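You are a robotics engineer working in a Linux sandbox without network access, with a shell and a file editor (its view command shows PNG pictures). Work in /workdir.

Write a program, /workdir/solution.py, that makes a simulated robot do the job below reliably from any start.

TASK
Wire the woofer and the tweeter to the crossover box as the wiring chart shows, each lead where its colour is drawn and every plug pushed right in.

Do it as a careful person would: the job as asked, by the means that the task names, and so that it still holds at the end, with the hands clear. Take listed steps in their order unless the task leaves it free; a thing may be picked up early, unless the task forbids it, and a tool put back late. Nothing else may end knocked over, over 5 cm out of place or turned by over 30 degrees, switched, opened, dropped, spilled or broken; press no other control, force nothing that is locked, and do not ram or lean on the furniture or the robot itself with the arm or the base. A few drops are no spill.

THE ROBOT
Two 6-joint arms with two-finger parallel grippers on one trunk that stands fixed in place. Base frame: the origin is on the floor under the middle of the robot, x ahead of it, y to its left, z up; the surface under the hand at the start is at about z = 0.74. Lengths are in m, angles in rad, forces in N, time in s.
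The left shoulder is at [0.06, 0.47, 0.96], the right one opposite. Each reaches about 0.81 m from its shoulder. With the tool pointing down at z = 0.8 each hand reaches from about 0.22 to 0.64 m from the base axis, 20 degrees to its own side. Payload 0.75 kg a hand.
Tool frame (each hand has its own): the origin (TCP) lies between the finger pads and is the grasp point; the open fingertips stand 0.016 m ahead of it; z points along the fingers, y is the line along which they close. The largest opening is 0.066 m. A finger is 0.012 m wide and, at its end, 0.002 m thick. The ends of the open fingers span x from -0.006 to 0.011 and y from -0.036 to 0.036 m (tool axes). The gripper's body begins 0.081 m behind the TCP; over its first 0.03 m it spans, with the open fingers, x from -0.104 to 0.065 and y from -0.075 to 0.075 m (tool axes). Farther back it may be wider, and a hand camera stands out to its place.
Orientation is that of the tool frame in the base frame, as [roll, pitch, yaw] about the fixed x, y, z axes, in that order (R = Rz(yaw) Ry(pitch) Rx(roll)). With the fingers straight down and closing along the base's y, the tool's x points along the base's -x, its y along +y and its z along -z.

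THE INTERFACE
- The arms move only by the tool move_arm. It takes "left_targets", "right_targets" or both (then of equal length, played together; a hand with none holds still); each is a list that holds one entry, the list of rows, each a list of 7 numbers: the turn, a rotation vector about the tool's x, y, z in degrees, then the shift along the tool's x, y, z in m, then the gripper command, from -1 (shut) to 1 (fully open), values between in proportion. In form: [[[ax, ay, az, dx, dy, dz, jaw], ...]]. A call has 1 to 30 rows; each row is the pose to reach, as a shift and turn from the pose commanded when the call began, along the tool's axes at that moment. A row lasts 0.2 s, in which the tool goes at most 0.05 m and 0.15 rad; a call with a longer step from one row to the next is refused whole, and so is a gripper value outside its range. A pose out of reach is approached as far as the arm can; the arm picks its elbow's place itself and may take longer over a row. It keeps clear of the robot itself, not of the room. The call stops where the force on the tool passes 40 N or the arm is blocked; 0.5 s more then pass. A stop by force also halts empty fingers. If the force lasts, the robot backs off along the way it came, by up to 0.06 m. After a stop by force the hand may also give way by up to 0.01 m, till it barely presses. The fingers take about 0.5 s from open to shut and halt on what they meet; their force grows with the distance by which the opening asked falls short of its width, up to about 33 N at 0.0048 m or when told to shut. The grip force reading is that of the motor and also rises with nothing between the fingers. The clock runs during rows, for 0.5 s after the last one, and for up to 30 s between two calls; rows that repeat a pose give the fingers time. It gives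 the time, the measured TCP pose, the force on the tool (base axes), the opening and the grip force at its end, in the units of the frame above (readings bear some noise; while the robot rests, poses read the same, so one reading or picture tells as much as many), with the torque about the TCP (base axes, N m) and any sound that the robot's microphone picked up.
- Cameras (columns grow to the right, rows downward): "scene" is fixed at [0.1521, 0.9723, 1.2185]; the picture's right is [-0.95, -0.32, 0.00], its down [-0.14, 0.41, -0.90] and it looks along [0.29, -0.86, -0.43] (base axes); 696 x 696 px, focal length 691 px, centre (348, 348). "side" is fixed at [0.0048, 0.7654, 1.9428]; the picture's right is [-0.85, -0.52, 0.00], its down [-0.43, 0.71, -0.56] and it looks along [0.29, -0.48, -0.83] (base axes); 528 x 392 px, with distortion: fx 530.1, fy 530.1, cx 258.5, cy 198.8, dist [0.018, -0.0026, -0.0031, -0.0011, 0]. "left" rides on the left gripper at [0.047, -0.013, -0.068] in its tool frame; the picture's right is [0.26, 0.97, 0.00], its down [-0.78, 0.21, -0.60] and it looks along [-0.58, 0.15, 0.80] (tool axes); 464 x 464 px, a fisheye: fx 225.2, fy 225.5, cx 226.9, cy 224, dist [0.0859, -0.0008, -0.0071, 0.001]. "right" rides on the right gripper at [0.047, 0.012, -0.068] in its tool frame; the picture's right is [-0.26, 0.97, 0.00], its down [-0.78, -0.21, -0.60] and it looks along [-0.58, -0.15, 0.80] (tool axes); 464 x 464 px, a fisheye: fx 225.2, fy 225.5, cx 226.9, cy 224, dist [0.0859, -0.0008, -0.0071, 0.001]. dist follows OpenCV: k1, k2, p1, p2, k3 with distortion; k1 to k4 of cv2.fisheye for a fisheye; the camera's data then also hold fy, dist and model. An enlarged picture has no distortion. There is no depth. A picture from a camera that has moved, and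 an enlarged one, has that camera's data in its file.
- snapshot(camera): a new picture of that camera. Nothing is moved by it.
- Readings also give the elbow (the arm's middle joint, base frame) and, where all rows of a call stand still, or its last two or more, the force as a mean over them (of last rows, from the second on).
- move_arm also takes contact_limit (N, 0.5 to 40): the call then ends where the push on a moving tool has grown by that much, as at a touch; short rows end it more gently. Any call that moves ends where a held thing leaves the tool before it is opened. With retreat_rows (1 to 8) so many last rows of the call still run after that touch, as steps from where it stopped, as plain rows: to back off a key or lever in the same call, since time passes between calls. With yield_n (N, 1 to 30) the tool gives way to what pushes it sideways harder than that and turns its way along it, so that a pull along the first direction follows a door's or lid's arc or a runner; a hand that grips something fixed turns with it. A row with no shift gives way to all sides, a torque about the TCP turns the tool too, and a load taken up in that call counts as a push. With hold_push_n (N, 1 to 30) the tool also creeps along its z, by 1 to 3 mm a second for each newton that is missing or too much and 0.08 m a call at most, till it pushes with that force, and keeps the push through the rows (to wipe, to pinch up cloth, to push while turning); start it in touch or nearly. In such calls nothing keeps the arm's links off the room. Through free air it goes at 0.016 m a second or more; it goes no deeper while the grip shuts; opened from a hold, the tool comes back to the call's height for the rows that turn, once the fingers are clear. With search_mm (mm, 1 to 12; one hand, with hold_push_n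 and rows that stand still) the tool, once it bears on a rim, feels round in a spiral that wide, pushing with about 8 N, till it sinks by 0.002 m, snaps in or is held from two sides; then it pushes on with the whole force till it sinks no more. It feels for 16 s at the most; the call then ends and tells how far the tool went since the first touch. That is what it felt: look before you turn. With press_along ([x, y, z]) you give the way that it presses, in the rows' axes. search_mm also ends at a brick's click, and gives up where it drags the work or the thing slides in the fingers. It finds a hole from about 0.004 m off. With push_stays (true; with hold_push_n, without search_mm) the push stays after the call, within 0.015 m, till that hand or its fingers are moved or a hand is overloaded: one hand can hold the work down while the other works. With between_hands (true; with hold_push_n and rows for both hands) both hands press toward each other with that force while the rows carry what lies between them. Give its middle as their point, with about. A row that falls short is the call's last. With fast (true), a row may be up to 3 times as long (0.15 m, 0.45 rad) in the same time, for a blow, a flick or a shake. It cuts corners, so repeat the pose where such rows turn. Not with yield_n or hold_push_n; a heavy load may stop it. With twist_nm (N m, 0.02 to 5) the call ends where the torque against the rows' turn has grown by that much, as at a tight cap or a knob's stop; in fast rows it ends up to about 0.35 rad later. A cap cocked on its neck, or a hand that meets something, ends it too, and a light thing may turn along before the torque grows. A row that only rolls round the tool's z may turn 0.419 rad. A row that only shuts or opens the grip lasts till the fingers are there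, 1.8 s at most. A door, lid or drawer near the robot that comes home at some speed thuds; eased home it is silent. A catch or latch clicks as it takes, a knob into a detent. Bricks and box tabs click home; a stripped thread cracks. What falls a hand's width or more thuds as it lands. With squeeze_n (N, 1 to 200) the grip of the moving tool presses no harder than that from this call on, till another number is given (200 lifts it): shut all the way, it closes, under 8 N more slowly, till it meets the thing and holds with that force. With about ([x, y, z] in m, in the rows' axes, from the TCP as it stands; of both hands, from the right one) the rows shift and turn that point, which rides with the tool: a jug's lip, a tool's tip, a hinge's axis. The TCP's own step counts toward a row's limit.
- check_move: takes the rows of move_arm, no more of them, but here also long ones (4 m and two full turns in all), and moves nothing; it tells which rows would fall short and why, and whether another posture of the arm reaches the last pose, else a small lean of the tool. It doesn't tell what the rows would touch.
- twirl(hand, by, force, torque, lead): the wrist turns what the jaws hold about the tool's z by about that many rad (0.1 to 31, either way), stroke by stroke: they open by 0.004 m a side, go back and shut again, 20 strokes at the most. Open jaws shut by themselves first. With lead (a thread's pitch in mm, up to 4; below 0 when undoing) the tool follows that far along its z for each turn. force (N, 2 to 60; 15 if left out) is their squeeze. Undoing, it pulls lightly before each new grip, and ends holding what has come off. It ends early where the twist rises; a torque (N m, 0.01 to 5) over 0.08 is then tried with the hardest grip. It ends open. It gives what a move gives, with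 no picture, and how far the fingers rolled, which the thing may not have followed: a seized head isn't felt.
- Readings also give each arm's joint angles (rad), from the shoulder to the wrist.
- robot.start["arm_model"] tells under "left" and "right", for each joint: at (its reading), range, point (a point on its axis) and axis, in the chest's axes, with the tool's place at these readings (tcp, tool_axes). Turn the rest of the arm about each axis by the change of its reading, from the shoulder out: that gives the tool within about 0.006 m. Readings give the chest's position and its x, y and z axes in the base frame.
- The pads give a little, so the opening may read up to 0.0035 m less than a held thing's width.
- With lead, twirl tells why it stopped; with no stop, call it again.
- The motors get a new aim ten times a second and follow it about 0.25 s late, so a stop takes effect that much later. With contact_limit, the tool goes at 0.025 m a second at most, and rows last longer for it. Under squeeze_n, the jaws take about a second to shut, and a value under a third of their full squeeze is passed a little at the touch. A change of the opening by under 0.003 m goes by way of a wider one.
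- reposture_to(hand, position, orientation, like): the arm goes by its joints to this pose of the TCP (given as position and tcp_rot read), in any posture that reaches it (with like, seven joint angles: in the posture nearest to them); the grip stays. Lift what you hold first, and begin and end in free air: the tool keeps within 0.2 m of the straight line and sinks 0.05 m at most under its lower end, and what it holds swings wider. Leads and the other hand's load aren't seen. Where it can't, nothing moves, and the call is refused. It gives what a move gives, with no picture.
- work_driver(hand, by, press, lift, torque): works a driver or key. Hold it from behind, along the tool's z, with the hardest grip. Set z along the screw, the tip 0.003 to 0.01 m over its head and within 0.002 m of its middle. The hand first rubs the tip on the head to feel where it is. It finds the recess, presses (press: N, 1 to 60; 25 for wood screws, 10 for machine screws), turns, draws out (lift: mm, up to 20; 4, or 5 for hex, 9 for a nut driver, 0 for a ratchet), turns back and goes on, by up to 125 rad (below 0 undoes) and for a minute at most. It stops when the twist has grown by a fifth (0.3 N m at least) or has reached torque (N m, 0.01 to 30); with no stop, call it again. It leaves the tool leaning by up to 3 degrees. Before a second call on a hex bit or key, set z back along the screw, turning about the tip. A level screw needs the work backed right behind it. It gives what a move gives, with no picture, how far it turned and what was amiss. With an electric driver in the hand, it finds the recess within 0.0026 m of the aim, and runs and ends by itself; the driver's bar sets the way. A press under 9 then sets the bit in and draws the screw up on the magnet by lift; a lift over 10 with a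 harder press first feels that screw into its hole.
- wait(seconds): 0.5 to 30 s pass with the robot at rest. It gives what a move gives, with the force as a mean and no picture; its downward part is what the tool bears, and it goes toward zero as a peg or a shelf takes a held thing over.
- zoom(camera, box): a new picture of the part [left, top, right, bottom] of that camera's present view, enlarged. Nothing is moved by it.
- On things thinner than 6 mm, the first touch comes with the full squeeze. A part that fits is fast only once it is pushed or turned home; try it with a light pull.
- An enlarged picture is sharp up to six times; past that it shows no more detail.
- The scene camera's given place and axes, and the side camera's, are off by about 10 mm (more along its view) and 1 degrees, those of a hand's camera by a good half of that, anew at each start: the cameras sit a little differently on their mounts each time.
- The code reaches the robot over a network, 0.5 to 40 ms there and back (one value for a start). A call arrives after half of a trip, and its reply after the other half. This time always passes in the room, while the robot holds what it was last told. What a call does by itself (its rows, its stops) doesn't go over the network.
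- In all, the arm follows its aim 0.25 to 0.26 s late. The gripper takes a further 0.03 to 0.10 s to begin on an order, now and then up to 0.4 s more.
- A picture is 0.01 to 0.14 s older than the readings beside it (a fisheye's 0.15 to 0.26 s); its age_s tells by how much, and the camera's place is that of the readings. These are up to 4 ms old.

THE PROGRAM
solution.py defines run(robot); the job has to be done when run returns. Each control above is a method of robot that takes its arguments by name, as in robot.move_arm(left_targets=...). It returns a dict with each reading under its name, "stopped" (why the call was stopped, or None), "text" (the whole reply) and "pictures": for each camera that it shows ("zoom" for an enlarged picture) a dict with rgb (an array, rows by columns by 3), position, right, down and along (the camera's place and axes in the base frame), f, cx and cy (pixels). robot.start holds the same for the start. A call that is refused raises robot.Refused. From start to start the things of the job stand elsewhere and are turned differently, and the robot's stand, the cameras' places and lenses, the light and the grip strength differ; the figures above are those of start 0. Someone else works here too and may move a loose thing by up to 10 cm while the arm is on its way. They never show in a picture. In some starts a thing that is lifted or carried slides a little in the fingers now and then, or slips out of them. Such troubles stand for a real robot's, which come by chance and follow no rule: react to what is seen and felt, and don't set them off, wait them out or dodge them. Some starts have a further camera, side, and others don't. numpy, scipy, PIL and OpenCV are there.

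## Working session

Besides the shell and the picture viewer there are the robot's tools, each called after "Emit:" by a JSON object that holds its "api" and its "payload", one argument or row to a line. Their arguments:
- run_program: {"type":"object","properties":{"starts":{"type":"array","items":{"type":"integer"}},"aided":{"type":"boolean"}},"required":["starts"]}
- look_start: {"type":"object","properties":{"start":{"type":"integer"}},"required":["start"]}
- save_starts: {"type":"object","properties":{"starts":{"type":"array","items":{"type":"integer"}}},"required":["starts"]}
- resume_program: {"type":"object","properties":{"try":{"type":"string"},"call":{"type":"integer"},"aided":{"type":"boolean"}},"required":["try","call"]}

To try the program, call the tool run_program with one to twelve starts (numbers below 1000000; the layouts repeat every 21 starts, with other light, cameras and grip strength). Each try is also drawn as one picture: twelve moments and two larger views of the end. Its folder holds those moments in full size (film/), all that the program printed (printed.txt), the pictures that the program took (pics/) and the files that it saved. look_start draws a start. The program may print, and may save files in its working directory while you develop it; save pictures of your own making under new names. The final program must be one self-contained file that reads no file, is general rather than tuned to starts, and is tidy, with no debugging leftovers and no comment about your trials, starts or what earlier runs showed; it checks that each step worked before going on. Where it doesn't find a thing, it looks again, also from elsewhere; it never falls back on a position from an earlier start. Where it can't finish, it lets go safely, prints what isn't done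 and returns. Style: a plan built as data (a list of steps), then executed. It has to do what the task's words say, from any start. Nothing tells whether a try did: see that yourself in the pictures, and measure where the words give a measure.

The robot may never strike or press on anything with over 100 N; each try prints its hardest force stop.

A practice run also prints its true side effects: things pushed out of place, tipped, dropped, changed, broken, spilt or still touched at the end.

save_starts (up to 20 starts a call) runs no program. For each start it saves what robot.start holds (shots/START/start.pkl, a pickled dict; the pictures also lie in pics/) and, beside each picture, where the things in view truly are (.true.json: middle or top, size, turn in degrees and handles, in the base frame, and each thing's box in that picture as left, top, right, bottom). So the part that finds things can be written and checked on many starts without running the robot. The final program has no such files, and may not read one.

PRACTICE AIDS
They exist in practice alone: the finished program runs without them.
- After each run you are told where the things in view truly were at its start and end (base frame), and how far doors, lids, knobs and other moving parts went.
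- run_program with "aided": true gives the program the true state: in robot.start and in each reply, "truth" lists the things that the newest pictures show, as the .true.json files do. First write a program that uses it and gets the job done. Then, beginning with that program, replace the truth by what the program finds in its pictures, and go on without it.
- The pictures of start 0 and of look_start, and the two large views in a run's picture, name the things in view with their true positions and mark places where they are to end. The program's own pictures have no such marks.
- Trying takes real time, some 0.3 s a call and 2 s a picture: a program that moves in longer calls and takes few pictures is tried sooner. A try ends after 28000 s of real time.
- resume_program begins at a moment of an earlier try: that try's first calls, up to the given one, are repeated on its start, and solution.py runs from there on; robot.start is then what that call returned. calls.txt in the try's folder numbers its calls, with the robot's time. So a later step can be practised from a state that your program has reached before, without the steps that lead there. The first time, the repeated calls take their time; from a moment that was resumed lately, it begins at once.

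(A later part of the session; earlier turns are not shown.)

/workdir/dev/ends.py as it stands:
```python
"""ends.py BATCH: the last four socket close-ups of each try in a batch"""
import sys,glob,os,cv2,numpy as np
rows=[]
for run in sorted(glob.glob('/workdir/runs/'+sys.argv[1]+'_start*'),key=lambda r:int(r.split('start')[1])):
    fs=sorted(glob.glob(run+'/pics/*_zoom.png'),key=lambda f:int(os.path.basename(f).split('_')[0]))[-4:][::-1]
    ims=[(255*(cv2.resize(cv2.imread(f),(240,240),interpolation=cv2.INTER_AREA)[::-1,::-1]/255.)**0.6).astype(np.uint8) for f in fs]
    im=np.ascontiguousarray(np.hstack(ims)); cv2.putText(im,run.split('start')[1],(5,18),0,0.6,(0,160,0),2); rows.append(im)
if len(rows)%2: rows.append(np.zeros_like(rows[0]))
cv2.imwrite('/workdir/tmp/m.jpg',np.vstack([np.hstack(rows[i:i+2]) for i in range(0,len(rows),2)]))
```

Emit:
{"api": "run_program", "payload": {
  "starts": [735001,735002,735003,735004,735005,735006,735007,735008,735009,735010,735012,735013]
}}

```text
start 735001: the program ran to its end; ended at 608 s after 527 calls; force stops 0; side effects: none; picture: runs/060_start735001/film.png
truly, at the start (base frame, m): red test lead middle [0.306, 0.187, 0.743]; red plug middle [0.399, 0.24, 0.746], turned -81.0 degrees; red plug middle [0.427, 0.166, 0.746], turned -85.0 degrees; black test lead middle [0.311, 0.172, 0.744]; black plug middle [0.423, 0.202, 0.746], turned -98.0 degrees; black plug middle [0.413, 0.121, 0.746], turned -95.0 degrees; yellow test lead middle [0.301, -0.121, 0.743]; yellow plug middle [0.391, -0.049, 0.746], turned -72.0 degrees; yellow plug middle [0.416, -0.125, 0.746], turned -72.0 degrees; blue test lead middle [0.283, -0.309, 0.743]; blue plug middle [0.364, -0.227, 0.746], turned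 -65.0 degrees; blue plug middle [0.397, -0.3, 0.746], turned -65.0 degrees; woofer test box middle [0.548, 0.227, 0.784], turned -92.0 degrees; tweeter test box middle [0.532, -0.274, 0.784], turned -94.0 degrees; crossover box middle [0.546, -0.009, 0.782], turned -89.0 degrees
truly, at the end (base frame, m): red test lead middle [0.363, 0.15, 0.765]; red plug middle [0.463, 0.256, 0.78], turned -91.0 degrees; red plug middle [0.458, 0.079, 0.78], turned -89.0 degrees; black test lead middle [0.361, 0.122, 0.765]; black plug middle [0.462, 0.204, 0.78], turned -92.0 degrees; black plug middle [0.459, 0.027, 0.78], turned -89.0 degrees; yellow test lead middle [0.363, -0.167, 0.763]; yellow plug middle [0.461, -0.049, 0.78], turned -89.0 degrees; yellow plug middle [0.444, -0.293, 0.78], turned -94.0 degrees; blue test lead middle [0.352, -0.165, 0.76]; blue plug middle [0.462, -0.101, 0.78], turned -89.0 degrees; blue plug middle [0.448, -0.241, 0.78], turned -94.0 degrees; thumb nut middle [0.31, -0.585, 0.747], turned -90.0 degrees; grey coil middle [0.39, -0.575, 0.749], turned -65.0 degrees; new diaphragm middle [0.335, 0.605, 0.748], turned -98.0 degrees; cream coil middle [0.485, -0.555, 0.753], turned -105.0 degrees
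the black plug in LOW -: a lead pulls at the black plug
the black plug in LOW -: another lead seems to be between the fingers with the black plug
All eight plugs are right in.

start 735002: the program ran to its end; ended at 622 s after 527 calls; force stops 0; side effects: none; picture: runs/060_start735002/film.png
truly, at the start (base frame, m): red test lead middle [0.401, 0.452, 0.743]; red plug middle [0.506, 0.498, 0.746], turned -87.0 degrees; red plug middle [0.511, 0.418, 0.746], turned -87.0 degrees; black test lead middle [0.336, 0.23, 0.743]; black plug middle [0.451, 0.234, 0.746], turned -109.0 degrees; black plug middle [0.425, 0.158, 0.746], turned -109.0 degrees; yellow test lead middle [0.355, 0.094, 0.743]; yellow plug middle [0.47, 0.098, 0.746], turned -109.0 degrees; yellow plug middle [0.444, 0.022, 0.746], turned -109.0 degrees; blue test lead middle [0.379, -0.035, 0.743]; blue plug middle [0.49, -0.061, 0.746], turned -124.0 degrees; blue plug middle [0.446, -0.128, 0.746], turned -124.0 degrees; tweeter test box middle [0.644, -0.12, 0.784], turned -94.0 degrees; woofer test box middle [0.637, 0.381, 0.784], turned -93.0 degrees; crossover box middle [0.65, 0.135, 0.782], turned -90.0 degrees
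truly, at the end (base frame, m): red test lead middle [0.46, 0.317, 0.761]; red plug middle [0.552, 0.412, 0.78], turned -93.0 degrees; red plug middle [0.565, 0.226, 0.78], turned -90.0 degrees; black test lead middle [0.459, 0.265, 0.759]; black plug middle [0.55, 0.359, 0.78], turned -93.0 degrees; black plug middle [0.565, 0.174, 0.78], turned -90.0 degrees; yellow test lead middle [0.473, -0.021, 0.763]; yellow plug middle [0.564, 0.097, 0.78], turned -90.0 degrees; yellow plug middle [0.561, -0.143, 0.78], turned -92.0 degrees; blue test lead middle [0.46, -0.019, 0.759]; blue plug middle [0.564, 0.046, 0.78], turned -90.0 degrees; blue plug middle [0.563, -0.091, 0.78], turned -92.0 degrees; thumb nut middle [0.41, -0.435, 0.747], turned -90.0 degrees; thumb nut middle [0.44, -0.51, 0.747], turned -90.0 degrees; grey coil middle [0.49, -0.425, 0.749], turned -65.0 degrees; thumb nut middle [0.51, -0.51, 0.747], turned -90.0 degrees
the yellow plug in tweeter -: the fingers hold the yellow plug too near an end
All eight plugs are right in.

start 735003: the program ran to its end; ended at 589 s after 494 calls; force stops 0; side effects: none; picture: runs/060_start735003/film.png
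truly, at the start (base frame, m): red test lead middle [0.316, 0.106, 0.743]; red plug middle [0.404, 0.18, 0.746], turned -70.0 degrees; red plug middle [0.431, 0.104, 0.746], turned -70.0 degrees; black test lead middle [0.272, -0.023, 0.743]; black plug middle [0.384, -0.003, 0.746], turned -97.0 degrees; black plug middle [0.372, -0.085, 0.747], turned -104.0 degrees; yellow test lead middle [0.32, -0.128, 0.743]; yellow plug middle [0.431, -0.126, 0.746], turned -110.0 degrees; yellow plug middle [0.411, -0.205, 0.746], turned -111.0 degrees; blue test lead middle [0.284, -0.259, 0.743]; blue plug middle [0.398, -0.251, 0.746], turned -106.0 degrees; blue plug middle [0.376, -0.328, 0.746], turned -106.0 degrees; woofer test box middle [0.6, 0.185, 0.784], turned -90.0 degrees; crossover box middle [0.588, -0.069, 0.782], turned -89.0 degrees
truly, at the end (base frame, m): red test lead middle [0.412, 0.117, 0.757]; red plug middle [0.514, 0.211, 0.78], turned -90.0 degrees; red plug middle [0.501, 0.02, 0.78], turned -89.0 degrees; black test lead middle [0.41, 0.065, 0.759]; black plug middle [0.514, 0.159, 0.78], turned -90.0 degrees; black plug middle [0.502, -0.032, 0.78], turned -89.0 degrees; yellow test lead middle [0.414, -0.226, 0.764]; yellow plug middle [0.503, -0.108, 0.78], turned -89.0 degrees; yellow plug middle [0.508, -0.347, 0.78], turned -93.0 degrees; blue test lead middle [0.402, -0.223, 0.761]; blue plug middle [0.503, -0.16, 0.78], turned -89.0 degrees; blue plug middle [0.51, -0.295, 0.78], turned -93.0 degrees; new diaphragm middle [0.385, 0.555, 0.748], turned -98.0 degrees; thumb nut middle [0.36, -0.635, 0.747], turned -90.0 degrees; grey coil middle [0.44, -0.625, 0.749], turned -65.0 degrees; reject tray middle [0.525, 0.535, 0.752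], turned -90.0 degrees
the black plug in woofer -: the fingers do not get round the black plug
All eight plugs are right in.

start 735004: the program ran to its end; ended at 562 s after 485 calls; force stops 0; side effects: none; picture: runs/060_start735004/film.png
truly, at the start (base frame, m): red test lead middle [0.316, 0.208, 0.743]; red plug middle [0.402, 0.284, 0.746], turned -69.0 degrees; red plug middle [0.431, 0.21, 0.746], turned -69.0 degrees; black test lead middle [0.29, 0.05, 0.743]; black plug middle [0.391, 0.104, 0.746], turned -82.0 degrees; black plug middle [0.403, 0.025, 0.746], turned -82.0 degrees; yellow test lead middle [0.329, -0.106, 0.743]; yellow plug middle [0.408, -0.023, 0.746], turned -64.0 degrees; yellow plug middle [0.443, -0.094, 0.746], turned -64.0 degrees; blue test lead middle [0.294, -0.243, 0.743]; blue plug middle [0.402, -0.204, 0.746], turned -90.0 degrees; blue plug middle [0.401, -0.284, 0.746], turned -90.0 degrees; crossover box middle [0.583, 0.024, 0.782], turned -88.0 degrees; woofer test box middle [0.577, 0.272, 0.784], turned -90.0 degrees; tweeter test box middle [0.585, -0.221, 0.784], turned -84.0 degrees
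truly, at the end (base frame, m): red test lead middle [0.394, 0.203, 0.759]; red plug middle [0.49, 0.297, 0.78], turned -89.0 degrees; red plug middle [0.494, 0.111, 0.78], turned -88.0 degrees; black test lead middle [0.393, 0.151, 0.766]; black plug middle [0.491, 0.245, 0.78], turned -89.0 degrees; black plug middle [0.496, 0.059, 0.78], turned -88.0 degrees; yellow test lead middle [0.41, -0.14, 0.764]; yellow plug middle [0.499, -0.017, 0.78], turned -88.0 degrees; yellow plug middle [0.502, -0.255, 0.78], turned -84.0 degrees; blue test lead middle [0.396, -0.14, 0.76]; blue plug middle [0.501, -0.069, 0.78], turned -88.0 degrees; blue plug middle [0.497, -0.204, 0.78], turned -84.0 degrees; thumb nut middle [0.36, -0.535, 0.747], turned -90.0 degrees; grey coil middle [0.44, -0.525, 0.749], turned -65.0 degrees; thumb nut middle [0.39, -0.61, 0.747], turned -90.0 degrees; new diaphragm middle [0.385, 0.655, 0.748], turned -98.0 degrees
All eight plugs are right in.

start 735005: the program ran to its end; ended at 560 s after 497 calls; force stops 0; side effects: none; picture: runs/060_start735005/film.png
truly, at the start (base frame, m): red test lead middle [0.257, 0.287, 0.743]; red plug middle [0.372, 0.287, 0.746], turned -111.0 degrees; red plug middle [0.344, 0.212, 0.746], turned -111.0 degrees; black test lead middle [0.244, 0.102, 0.743]; black plug middle [0.357, 0.125, 0.746], turned -99.0 degrees; black plug middle [0.344, 0.046, 0.746], turned -99.0 degrees; yellow test lead middle [0.273, -0.093, 0.743]; yellow plug middle [0.376, -0.043, 0.746], turned -85.0 degrees; yellow plug middle [0.384, -0.122, 0.746], turned -85.0 degrees; blue test lead middle [0.316, -0.339, 0.743]; blue plug middle [0.384, -0.247, 0.746], turned -57.0 degrees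; blue plug middle [0.428, -0.314, 0.746], turned -57.0 degrees; woofer test box middle [0.537, 0.224, 0.784], turned -96.0 degrees; crossover box middle [0.534, -0.026, 0.782], turned -97.0 degrees; tweeter test box middle [0.55, -0.265, 0.784], turned -90.0 degrees
truly, at the end (base frame, m): red test lead middle [0.358, 0.173, 0.761]; red plug middle [0.455, 0.259, 0.78], turned -96.0 degrees; red plug middle [0.46, 0.074, 0.78], turned -97.0 degrees; black test lead middle [0.353, 0.123, 0.758]; black plug middle [0.449, 0.207, 0.78], turned -96.0 degrees; black plug middle [0.453, 0.023, 0.78], turned -97.0 degrees; yellow test lead middle [0.365, -0.172, 0.763]; yellow plug middle [0.444, -0.053, 0.78], turned -97.0 degrees; yellow plug middle [0.464, -0.291, 0.78], turned -90.0 degrees; blue test lead middle [0.348, -0.173, 0.76]; blue plug middle [0.437, -0.104, 0.78], turned -97.0 degrees; blue plug middle [0.464, -0.239, 0.78], turned -90.0 degrees; thumb nut middle [0.31, -0.585, 0.747], turned -90.0 degrees; grey coil middle [0.39, -0.575, 0.749], turned -65.0 degrees; new diaphragm middle [0.335, 0.605, 0.748], turned -98.0 degrees; cream coil middle [0.485, -0.555, 0.753], turned -105.0 degrees
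All eight plugs are right in.

start 735006: the program ran to its end; ended at 634 s after 528 calls; force stops 0; side effects: none; picture: runs/060_start735006/film.png
truly, at the start (base frame, m): red test lead middle [0.354, 0.295, 0.745]; red plug middle [0.432, 0.381, 0.746], turned -65.0 degrees; red plug middle [0.467, 0.309, 0.746], turned -61.0 degrees; black test lead middle [0.362, 0.241, 0.743]; black plug middle [0.477, 0.236, 0.746], turned -112.0 degrees; black plug middle [0.446, 0.162, 0.746], turned -113.0 degrees; yellow test lead middle [0.366, 0.015, 0.743]; yellow plug middle [0.475, 0.05, 0.746], turned -93.0 degrees; yellow plug middle [0.472, -0.03, 0.746], turned -93.0 degrees; blue test lead middle [0.366, -0.144, 0.743]; blue plug middle [0.468, -0.09, 0.746], turned -82.0 degrees; blue plug middle [0.478, -0.169, 0.746], turned -82.0 degrees; tweeter test box middle [0.644, -0.13, 0.784], turned -95.0 degrees; crossover box middle [0.65, 0.135, 0.782], turned -90.0 degrees; woofer test box middle [0.63, 0.389, 0.784], turned -91.0 degrees
truly, at the end (base frame, m): red test lead middle [0.457, 0.318, 0.759]; red plug middle [0.544, 0.416, 0.78], turned -90.0 degrees; red plug middle [0.565, 0.225, 0.78], turned -90.0 degrees; black test lead middle [0.457, 0.266, 0.759]; black plug middle [0.544, 0.364, 0.78], turned -90.0 degrees; black plug middle [0.565, 0.173, 0.78], turned -90.0 degrees; yellow test lead middle [0.471, -0.023, 0.762]; yellow plug middle [0.565, 0.097, 0.78], turned -90.0 degrees; yellow plug middle [0.556, -0.149, 0.78], turned -95.0 degrees; blue test lead middle [0.46, -0.04, 0.763]; blue plug middle [0.565, 0.045, 0.78], turned -90.0 degrees; blue plug middle [0.56, -0.097, 0.78], turned -95.0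 degrees; thumb nut middle [0.41, -0.435, 0.747], turned -90.0 degrees; thumb nut middle [0.44, -0.51, 0.747], turned -90.0 degrees; grey coil middle [0.49, -0.425, 0.749], turned -65.0 degrees; thumb nut middle [0.51, -0.51, 0.747], turned -90.0 degrees
the blue plug in HIGH -: a lead pulls at the blue plug
All eight plugs are right in.

start 735007: the program ran to its end; ended at 571 s after 484 calls; force stops 0; side effects: none; picture: runs/060_start735007/film.png
truly, at the start (base frame, m): red test lead middle [0.333, 0.431, 0.743]; red plug middle [0.448, 0.436, 0.746], turned -108.0 degrees; red plug middle [0.423, 0.36, 0.746], turned -108.0 degrees; black test lead middle [0.308, 0.213, 0.743]; black plug middle [0.423, 0.218, 0.746], turned -108.0 degrees; black plug middle [0.398, 0.142, 0.746], turned -108.0 degrees; yellow test lead middle [0.295, 0.07, 0.743]; yellow plug middle [0.409, 0.082, 0.746], turned -105.0 degrees; yellow plug middle [0.389, 0.005, 0.746], turned -104.0 degrees; blue test lead middle [0.296, -0.148, 0.743]; blue plug middle [0.41, -0.139, 0.746], turned -106.0 degrees; blue plug middle [0.388, -0.216, 0.746], turned -106.0 degrees; tweeter test box middle [0.587, -0.154, 0.784], turned -99.0 degrees; crossover box middle [0.6, 0.085, 0.782], turned -90.0 degrees; woofer test box middle [0.588, 0.325, 0.784], turned -98.0 degrees
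truly, at the end (base frame, m): red test lead middle [0.412, 0.27, 0.761]; red plug middle [0.506, 0.362, 0.78], turned -98.0 degrees; red plug middle [0.514, 0.175, 0.78], turned -90.0 degrees; black test lead middle [0.41, 0.219, 0.759]; black plug middle [0.499, 0.311, 0.78], turned -97.0 degrees; black plug middle [0.514, 0.123, 0.78], turned -90.0 degrees; yellow test lead middle [0.409, -0.052, 0.764]; yellow plug middle [0.514, 0.047, 0.78], turned -89.0 degrees; yellow plug middle [0.499, -0.166, 0.78], turned -100.0 degrees; blue test lead middle [0.406, -0.052, 0.76]; blue plug middle [0.514, -0.005, 0.78], turned -90.0 degrees; blue plug middle [0.507, -0.114, 0.78], turned -99.0 degrees; thumb nut middle [0.36, -0.485, 0.747], turned -90.0 degrees; grey coil middle [0.44, -0.475, 0.749], turned -65.0 degrees; thumb nut middle [0.39, -0.56, 0.747], turned -90.0 degrees; thumb nut middle [0.46, -0.56, 0.747], turned -90.0 degrees
All eight plugs are right in.

start 735008: the program ran to its end; ended at 505 s after 452 calls; force stops 0; side effects: none; picture: runs/060_start735008/film.png
truly, at the start (base frame, m): red test lead middle [0.257, 0.428, 0.742]; red plug middle [0.37, 0.407, 0.746], turned -121.0 degrees; red plug middle [0.328, 0.338, 0.746], turned -121.0 degrees; black test lead middle [0.279, 0.213, 0.743]; black plug middle [0.393, 0.232, 0.746], turned -101.0 degrees; black plug middle [0.378, 0.153, 0.746], turned -101.0 degrees; yellow test lead middle [0.315, 0.014, 0.743]; yellow plug middle [0.42, 0.06, 0.746], turned -87.0 degrees; yellow plug middle [0.425, -0.02, 0.746], turned -87.0 degrees; blue test lead middle [0.254, -0.055, 0.743]; blue plug middle [0.367, -0.081, 0.746], turned -121.0 degrees; blue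 plug middle [0.322, -0.147, 0.746], turned -125.0 degrees; crossover box middle [0.582, 0.134, 0.782], turned -94.0 degrees; tweeter test box middle [0.585, -0.105, 0.784], turned -88.0 degrees; woofer test box middle [0.575, 0.39, 0.784], turned -89.0 degrees
truly, at the end (base frame, m): red test lead middle [0.396, 0.321, 0.761]; red plug middle [0.489, 0.415, 0.78], turned -89.0 degrees; red plug middle [0.503, 0.228, 0.78], turned -94.0 degrees; black test lead middle [0.396, 0.27, 0.759]; black plug middle [0.489, 0.363, 0.78], turned -89.0 degrees; black plug middle [0.499, 0.176, 0.78], turned -94.0 degrees; yellow test lead middle [0.407, -0.017, 0.763]; yellow plug middle [0.494, 0.1, 0.78], turned -94.0 degrees; yellow plug middle [0.501, -0.134, 0.78], turned -88.0 degrees; blue test lead middle [0.391, -0.017, 0.76]; blue plug middle [0.491, 0.048, 0.78], turned -94.0 degrees; blue plug middle [0.498, -0.082, 0.78], turned -88.0 degrees; thumb nut middle [0.36, -0.435, 0.747], turned -90.0 degrees; thumb nut middle [0.39, -0.51, 0.747], turned -90.0 degrees; grey coil middle [0.44, -0.425, 0.749], turned -65.0 degrees; thumb nut middle [0.46, -0.51, 0.747], turned -90.0 degrees
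All eight plugs are right in.

start 735009: the program ran to its end; ended at 655 s after 554 calls; force stops 0; side effects: none; picture: runs/060_start735009/film.png
truly, at the start (base frame, m): red test lead middle [0.342, 0.136, 0.743]; red plug middle [0.445, 0.187, 0.746], turned -84.0 degrees; red plug middle [0.453, 0.107, 0.746], turned -84.0 degrees; black test lead middle [0.357, -0.044, 0.743]; black plug middle [0.446, 0.028, 0.746], turned -71.0 degrees; black plug middle [0.472, -0.047, 0.746], turned -71.0 degrees; yellow test lead middle [0.347, -0.166, 0.743]; yellow plug middle [0.439, -0.097, 0.746], turned -73.0 degrees; yellow plug middle [0.462, -0.173, 0.746], turned -73.0 degrees; blue test lead middle [0.406, -0.316, 0.743]; blue plug middle [0.518, -0.342, 0.746], turned -123.0 degrees; blue plug middle [0.475, -0.409, 0.746], turned -123.0 degrees; woofer test box middle [0.643, 0.193, 0.784], turned -92.0 degrees; crossover box middle [0.65, -0.065, 0.782], turned -90.0 degrees
truly, at the end (base frame, m): red test lead middle [0.464, 0.123, 0.759]; red plug middle [0.557, 0.221, 0.78], turned -91.0 degrees; red plug middle [0.564, 0.025, 0.78], turned -90.0 degrees; black test lead middle [0.463, 0.071, 0.759]; black plug middle [0.556, 0.169, 0.78], turned -92.0 degrees; black plug middle [0.564, -0.027, 0.78], turned -90.0 degrees; yellow test lead middle [0.469, -0.212, 0.762]; yellow plug middle [0.564, -0.103, 0.78], turned -90.0 degrees; yellow plug middle [0.563, -0.322, 0.78], turned -90.0 degrees; blue test lead middle [0.459, -0.212, 0.76]; blue plug middle [0.564, -0.155, 0.78], turned -90.0 degrees; blue plug middle [0.563, -0.27, 0.78], turned -90.0 degrees; new diaphragm middle [0.435, 0.555, 0.748], turned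 -98.0 degrees; thumb nut middle [0.41, -0.635, 0.747], turned -90.0 degrees; grey coil middle [0.49, -0.625, 0.749], turned -65.0 degrees; reject tray middle [0.575, 0.535, 0.752], turned -90.0 degrees
the black plug in LOW -: the black plug sits too steeply in the fingers
All eight plugs are right in.

start 735010: the program ran to its end; ended at 529 s after 460 calls; force stops 0; side effects: none; picture: runs/060_start735010/film.png
truly, at the start (base frame, m): red test lead middle [0.24, 0.198, 0.741]; red plug middle [0.35, 0.233, 0.746], turned -93.0 degrees; red plug middle [0.346, 0.153, 0.746], turned -93.0 degrees; black test lead middle [0.303, 0.105, 0.743]; black plug middle [0.424, 0.113, 0.746], turned -116.0 degrees; black plug middle [0.389, 0.041, 0.746], turned -116.0 degrees; yellow test lead middle [0.313, -0.079, 0.743]; yellow plug middle [0.422, -0.042, 0.746], turned -91.0 degrees; yellow plug middle [0.42, -0.122, 0.746], turned -91.0 degrees; blue test lead middle [0.36, -0.209, 0.743]; blue plug middle [0.469, -0.171, 0.746], turned -91.0 degrees; blue plug middle [0.467, -0.251, 0.746], turned -91.0 degrees; woofer test box middle [0.572, 0.217, 0.784], turned -89.0 degrees; crossover box middle [0.592, -0.027, 0.782], turned -90.0 degrees; tweeter test box middle [0.59, -0.289, 0.784], turned -91.0 degrees
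truly, at the end (base frame, m): red test lead middle [0.397, 0.147, 0.76]; red plug middle [0.486, 0.242, 0.78], turned -89.0 degrees; red plug middle [0.506, 0.063, 0.78], turned -90.0 degrees; black test lead middle [0.399, 0.085, 0.76]; black plug middle [0.486, 0.19, 0.78], turned -89.0 degrees; black plug middle [0.506, 0.011, 0.78], turned -90.0 degrees; yellow test lead middle [0.414, -0.185, 0.772]; yellow plug middle [0.507, -0.066, 0.78], turned -89.0 degrees; yellow plug middle [0.504, -0.313, 0.78], turned -92.0 degrees; blue test lead middle [0.405, -0.186, 0.76]; blue plug middle [0.507, -0.117, 0.78], turned -90.0 degrees; blue plug middle [0.505, -0.261, 0.78], turned -91.0 degrees; thumb nut middle [0.36, -0.585, 0.747], turned -90.0 degrees; new diaphragm middle [0.385, 0.605, 0.748], turned -98.0 degrees; grey coil middle [0.44, -0.575, 0.749], turned -65.0 degrees; thumb nut middle [0.39, -0.66, 0.747], turned -90.0 degrees
All eight plugs are right in.

start 735012: the program ran to its end; ended at 548 s after 476 calls; force stops 0; side effects: none; picture: runs/060_start735012/film.png
truly, at the start (base frame, m): red test lead middle [0.257, 0.286, 0.743]; red plug middle [0.371, 0.278, 0.746], turned -114.0 degrees; red plug middle [0.338, 0.205, 0.746], turned -114.0 degrees; black test lead middle [0.246, 0.054, 0.744]; black plug middle [0.343, 0.114, 0.746], turned -78.0 degrees; black plug middle [0.359, 0.037, 0.746], turned -79.0 degrees; yellow test lead middle [0.256, -0.032, 0.744]; yellow plug middle [0.367, -0.051, 0.746], turned -117.0 degrees; yellow plug middle [0.332, -0.12, 0.746], turned -121.0 degrees; blue test lead middle [0.287, -0.18, 0.743]; blue plug middle [0.401, -0.194, 0.746], turned -117.0 degrees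; blue plug middle [0.364, -0.265, 0.746], turned -117.0 degrees; crossover box middle [0.534, -0.027, 0.782], turned -93.0 degrees; tweeter test box middle [0.547, -0.264, 0.784], turned -90.0 degrees; woofer test box middle [0.523, 0.225, 0.784], turned -93.0 degrees
truly, at the end (base frame, m): red test lead middle [0.347, 0.161, 0.759]; red plug middle [0.438, 0.255, 0.78], turned -92.0 degrees; red plug middle [0.453, 0.068, 0.78], turned -93.0 degrees; black test lead middle [0.373, 0.07, 0.766]; black plug middle [0.436, 0.203, 0.78], turned -92.0 degrees; black plug middle [0.45, 0.015, 0.78], turned -92.0 degrees; yellow test lead middle [0.384, -0.144, 0.774]; yellow plug middle [0.446, -0.06, 0.78], turned -94.0 degrees; yellow plug middle [0.461, -0.29, 0.78], turned -90.0 degrees; blue test lead middle [0.348, -0.174, 0.762]; blue plug middle [0.443, -0.112, 0.78], turned -93.0 degrees; blue plug middle [0.461, -0.238, 0.78], turned -90.0 degrees; thumb nut middle [0.31, -0.585, 0.747], turned -90.0 degrees; grey coil middle [0.39, -0.575, 0.749], turned -65.0 degrees; new diaphragm middle [0.335, 0.605, 0.748], turned -98.0 degrees; cream coil middle [0.485, -0.555, 0.753], turned -105.0 degrees
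All eight plugs are right in.

start 735013: the program ran to its end; ended at 563 s after 496 calls; force stops 0; side effects: none; picture: runs/060_start735013/film.png
truly, at the start (base frame, m): red test lead middle [0.283, 0.229, 0.743]; red plug middle [0.377, 0.295, 0.746], turned -75.0 degrees; red plug middle [0.397, 0.218, 0.746], turned -75.0 degrees; black test lead middle [0.324, 0.026, 0.744]; black plug middle [0.397, 0.115, 0.746], turned -58.0 degrees; black plug middle [0.431, 0.056, 0.746], turned -55.0 degrees; yellow test lead middle [0.341, -0.081, 0.744]; yellow plug middle [0.435, -0.023, 0.746], turned -82.0 degrees; yellow plug middle [0.458, -0.098, 0.746], turned -78.0 degrees; blue test lead middle [0.255, -0.135, 0.742]; blue plug middle [0.357, -0.08, 0.746], turned -78.0 degrees; blue plug middle [0.367, -0.158, 0.746], turned -82.0 degrees; tweeter test box middle [0.575, -0.218, 0.784], turned -90.0 degrees; crossover box middle [0.588, 0.024, 0.782], turned -87.0 degrees; woofer test box middle [0.59, 0.289, 0.784], turned -83.0 degrees
truly, at the end (base frame, m): red test lead middle [0.4, 0.199, 0.766]; red plug middle [0.501, 0.303, 0.78], turned -82.0 degrees; red plug middle [0.497, 0.109, 0.78], turned -87.0 degrees; black test lead middle [0.407, 0.147, 0.758]; black plug middle [0.508, 0.252, 0.78], turned -82.0 degrees; black plug middle [0.5, 0.057, 0.78], turned -87.0 degrees; yellow test lead middle [0.401, -0.128, 0.768]; yellow plug middle [0.504, -0.019, 0.78], turned -86.0 degrees; yellow plug middle [0.489, -0.245, 0.78], turned -90.0 degrees; blue test lead middle [0.395, -0.129, 0.761]; blue plug middle [0.508, -0.071, 0.78], turned -87.0 degrees; blue plug middle [0.489, -0.193, 0.78], turned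 -90.0 degrees; thumb nut middle [0.36, -0.535, 0.747], turned -90.0 degrees; grey coil middle [0.44, -0.525, 0.749], turned -65.0 degrees; thumb nut middle [0.39, -0.61, 0.747], turned -90.0 degrees; cream coil middle [0.535, -0.505, 0.753], turned -105.0 degrees
All eight plugs are right in.
```

```bash
cd /workdir/dev; python3 ends.py 060
```

```text
(no output)
```

View /workdir/tmp/m.jpg

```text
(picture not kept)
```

View /workdir/runs/060_start735012/film.png

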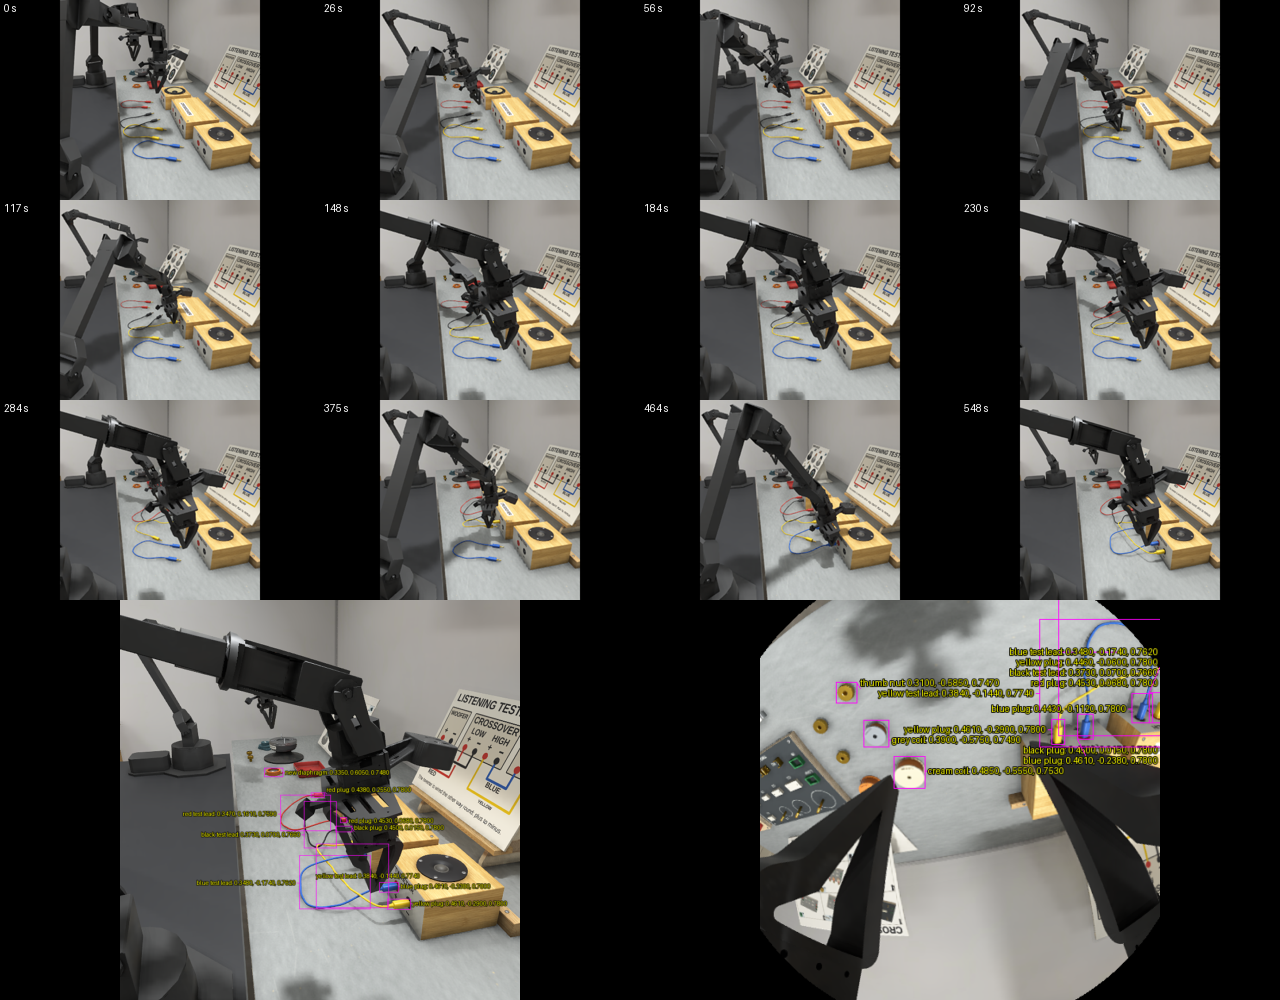

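```bash
cd /workdir; md5sum solution.py runs/060_start735013/solution.py; grep -n "#" solution.py | grep -v "# -----" | cut -c1-160; grep -n "print(\|open(\|^import\|^from\|truth" solution.py; for f in runs/059_*/printed.txt runs/060_*/printed.txt; do grep -v "All eight" $f | sed "s|^|$(basename $(dirname $f)): |"; done
```

```text
a9cf0170cc64ee17723cb5783f4b891a  solution.py
a9cf0170cc64ee17723cb5783f4b891a  runs/060_start735013/solution.py
212:# One finger in the tool frame, y counted outward from its pad: three straight edges of its
213:# outline with the side on which they are free, and two convex solids that cover it.
259:# The pair's frame lies on the panel midway between its sockets: x into the box, y left, z up.
346:# The plug's frame lies in the middle of its barrel: x along the pin, z up.
352:# Channel weights in which each colour is darker than the table.
839:    taken: np.ndarray  # its pose in the tool frame as meant; plug is that as last seen
840:    lean: float = 0.0  # its roll in the socket
841:    skew: float = 0.0  # how far the shutting fingers turn it on the table
979:LIKELY = 0.58  # the score from which a plug counts as found
980:# Where the pin is aimed, to the left of and above a socket's middle, one try after the other.
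982:# The rows from which the hands look the table over: x, the pitch in degrees, and the places to either side.
984:# The hand's way with a lead hanging from it, from where the far plug is to lie; y is toward the held plug's socket.
986:PATIENCE = 3000  # s after which no step is repeated
999:        self.loose = {colour: [] for colour in COLOURS}  # (score, pose) of the plugs on the table, the surest first
1000:        self.missed = []  # where a plug was thought to lie and did not
1001:        self.gaps = {}  # for each socket with a plug in it, how much of the pin shows
1002:        self.begun = set()  # the sockets at which a plug has been pushed
1003:        self.takes = Counter()  # for each socket, how often in a row the taking of its plug has been begun
1009:        self.laid = []  # where plugs have been laid down
10:from collections import Counter, namedtuple
11:from copy import copy
12:from dataclasses import dataclass, replace
13:from functools import cache, partial
15:import cv2
16:import numpy as np
17:from scipy.optimize import least_squares
18:from scipy.spatial.transform import Rotation
1709:                print(f"{step.name}: {trouble}")
1713:                    print(f"letting go: {trouble}")
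1733:    print("Not done: the plugs for " + ", ".join(undone) if undone else "All eight plugs are right in.")
059_start4213: the black plug in woofer -: the fingers do not get round the black plug
059_start4213: the black plug in woofer -: the fingers do not get round the black plug
060_start735001: the black plug in LOW -: a lead pulls at the black plug
060_start735001: the black plug in LOW -: another lead seems to be between the fingers with the black plug
060_start735002: the yellow plug in tweeter -: the fingers hold the yellow plug too near an end
060_start735003: the black plug in woofer -: the fingers do not get round the black plug
060_start735006: the blue plug in HIGH -: a lead pulls at the blue plug
060_start735009: the black plug in LOW -: the black plug sits too steeply in the fingers
```

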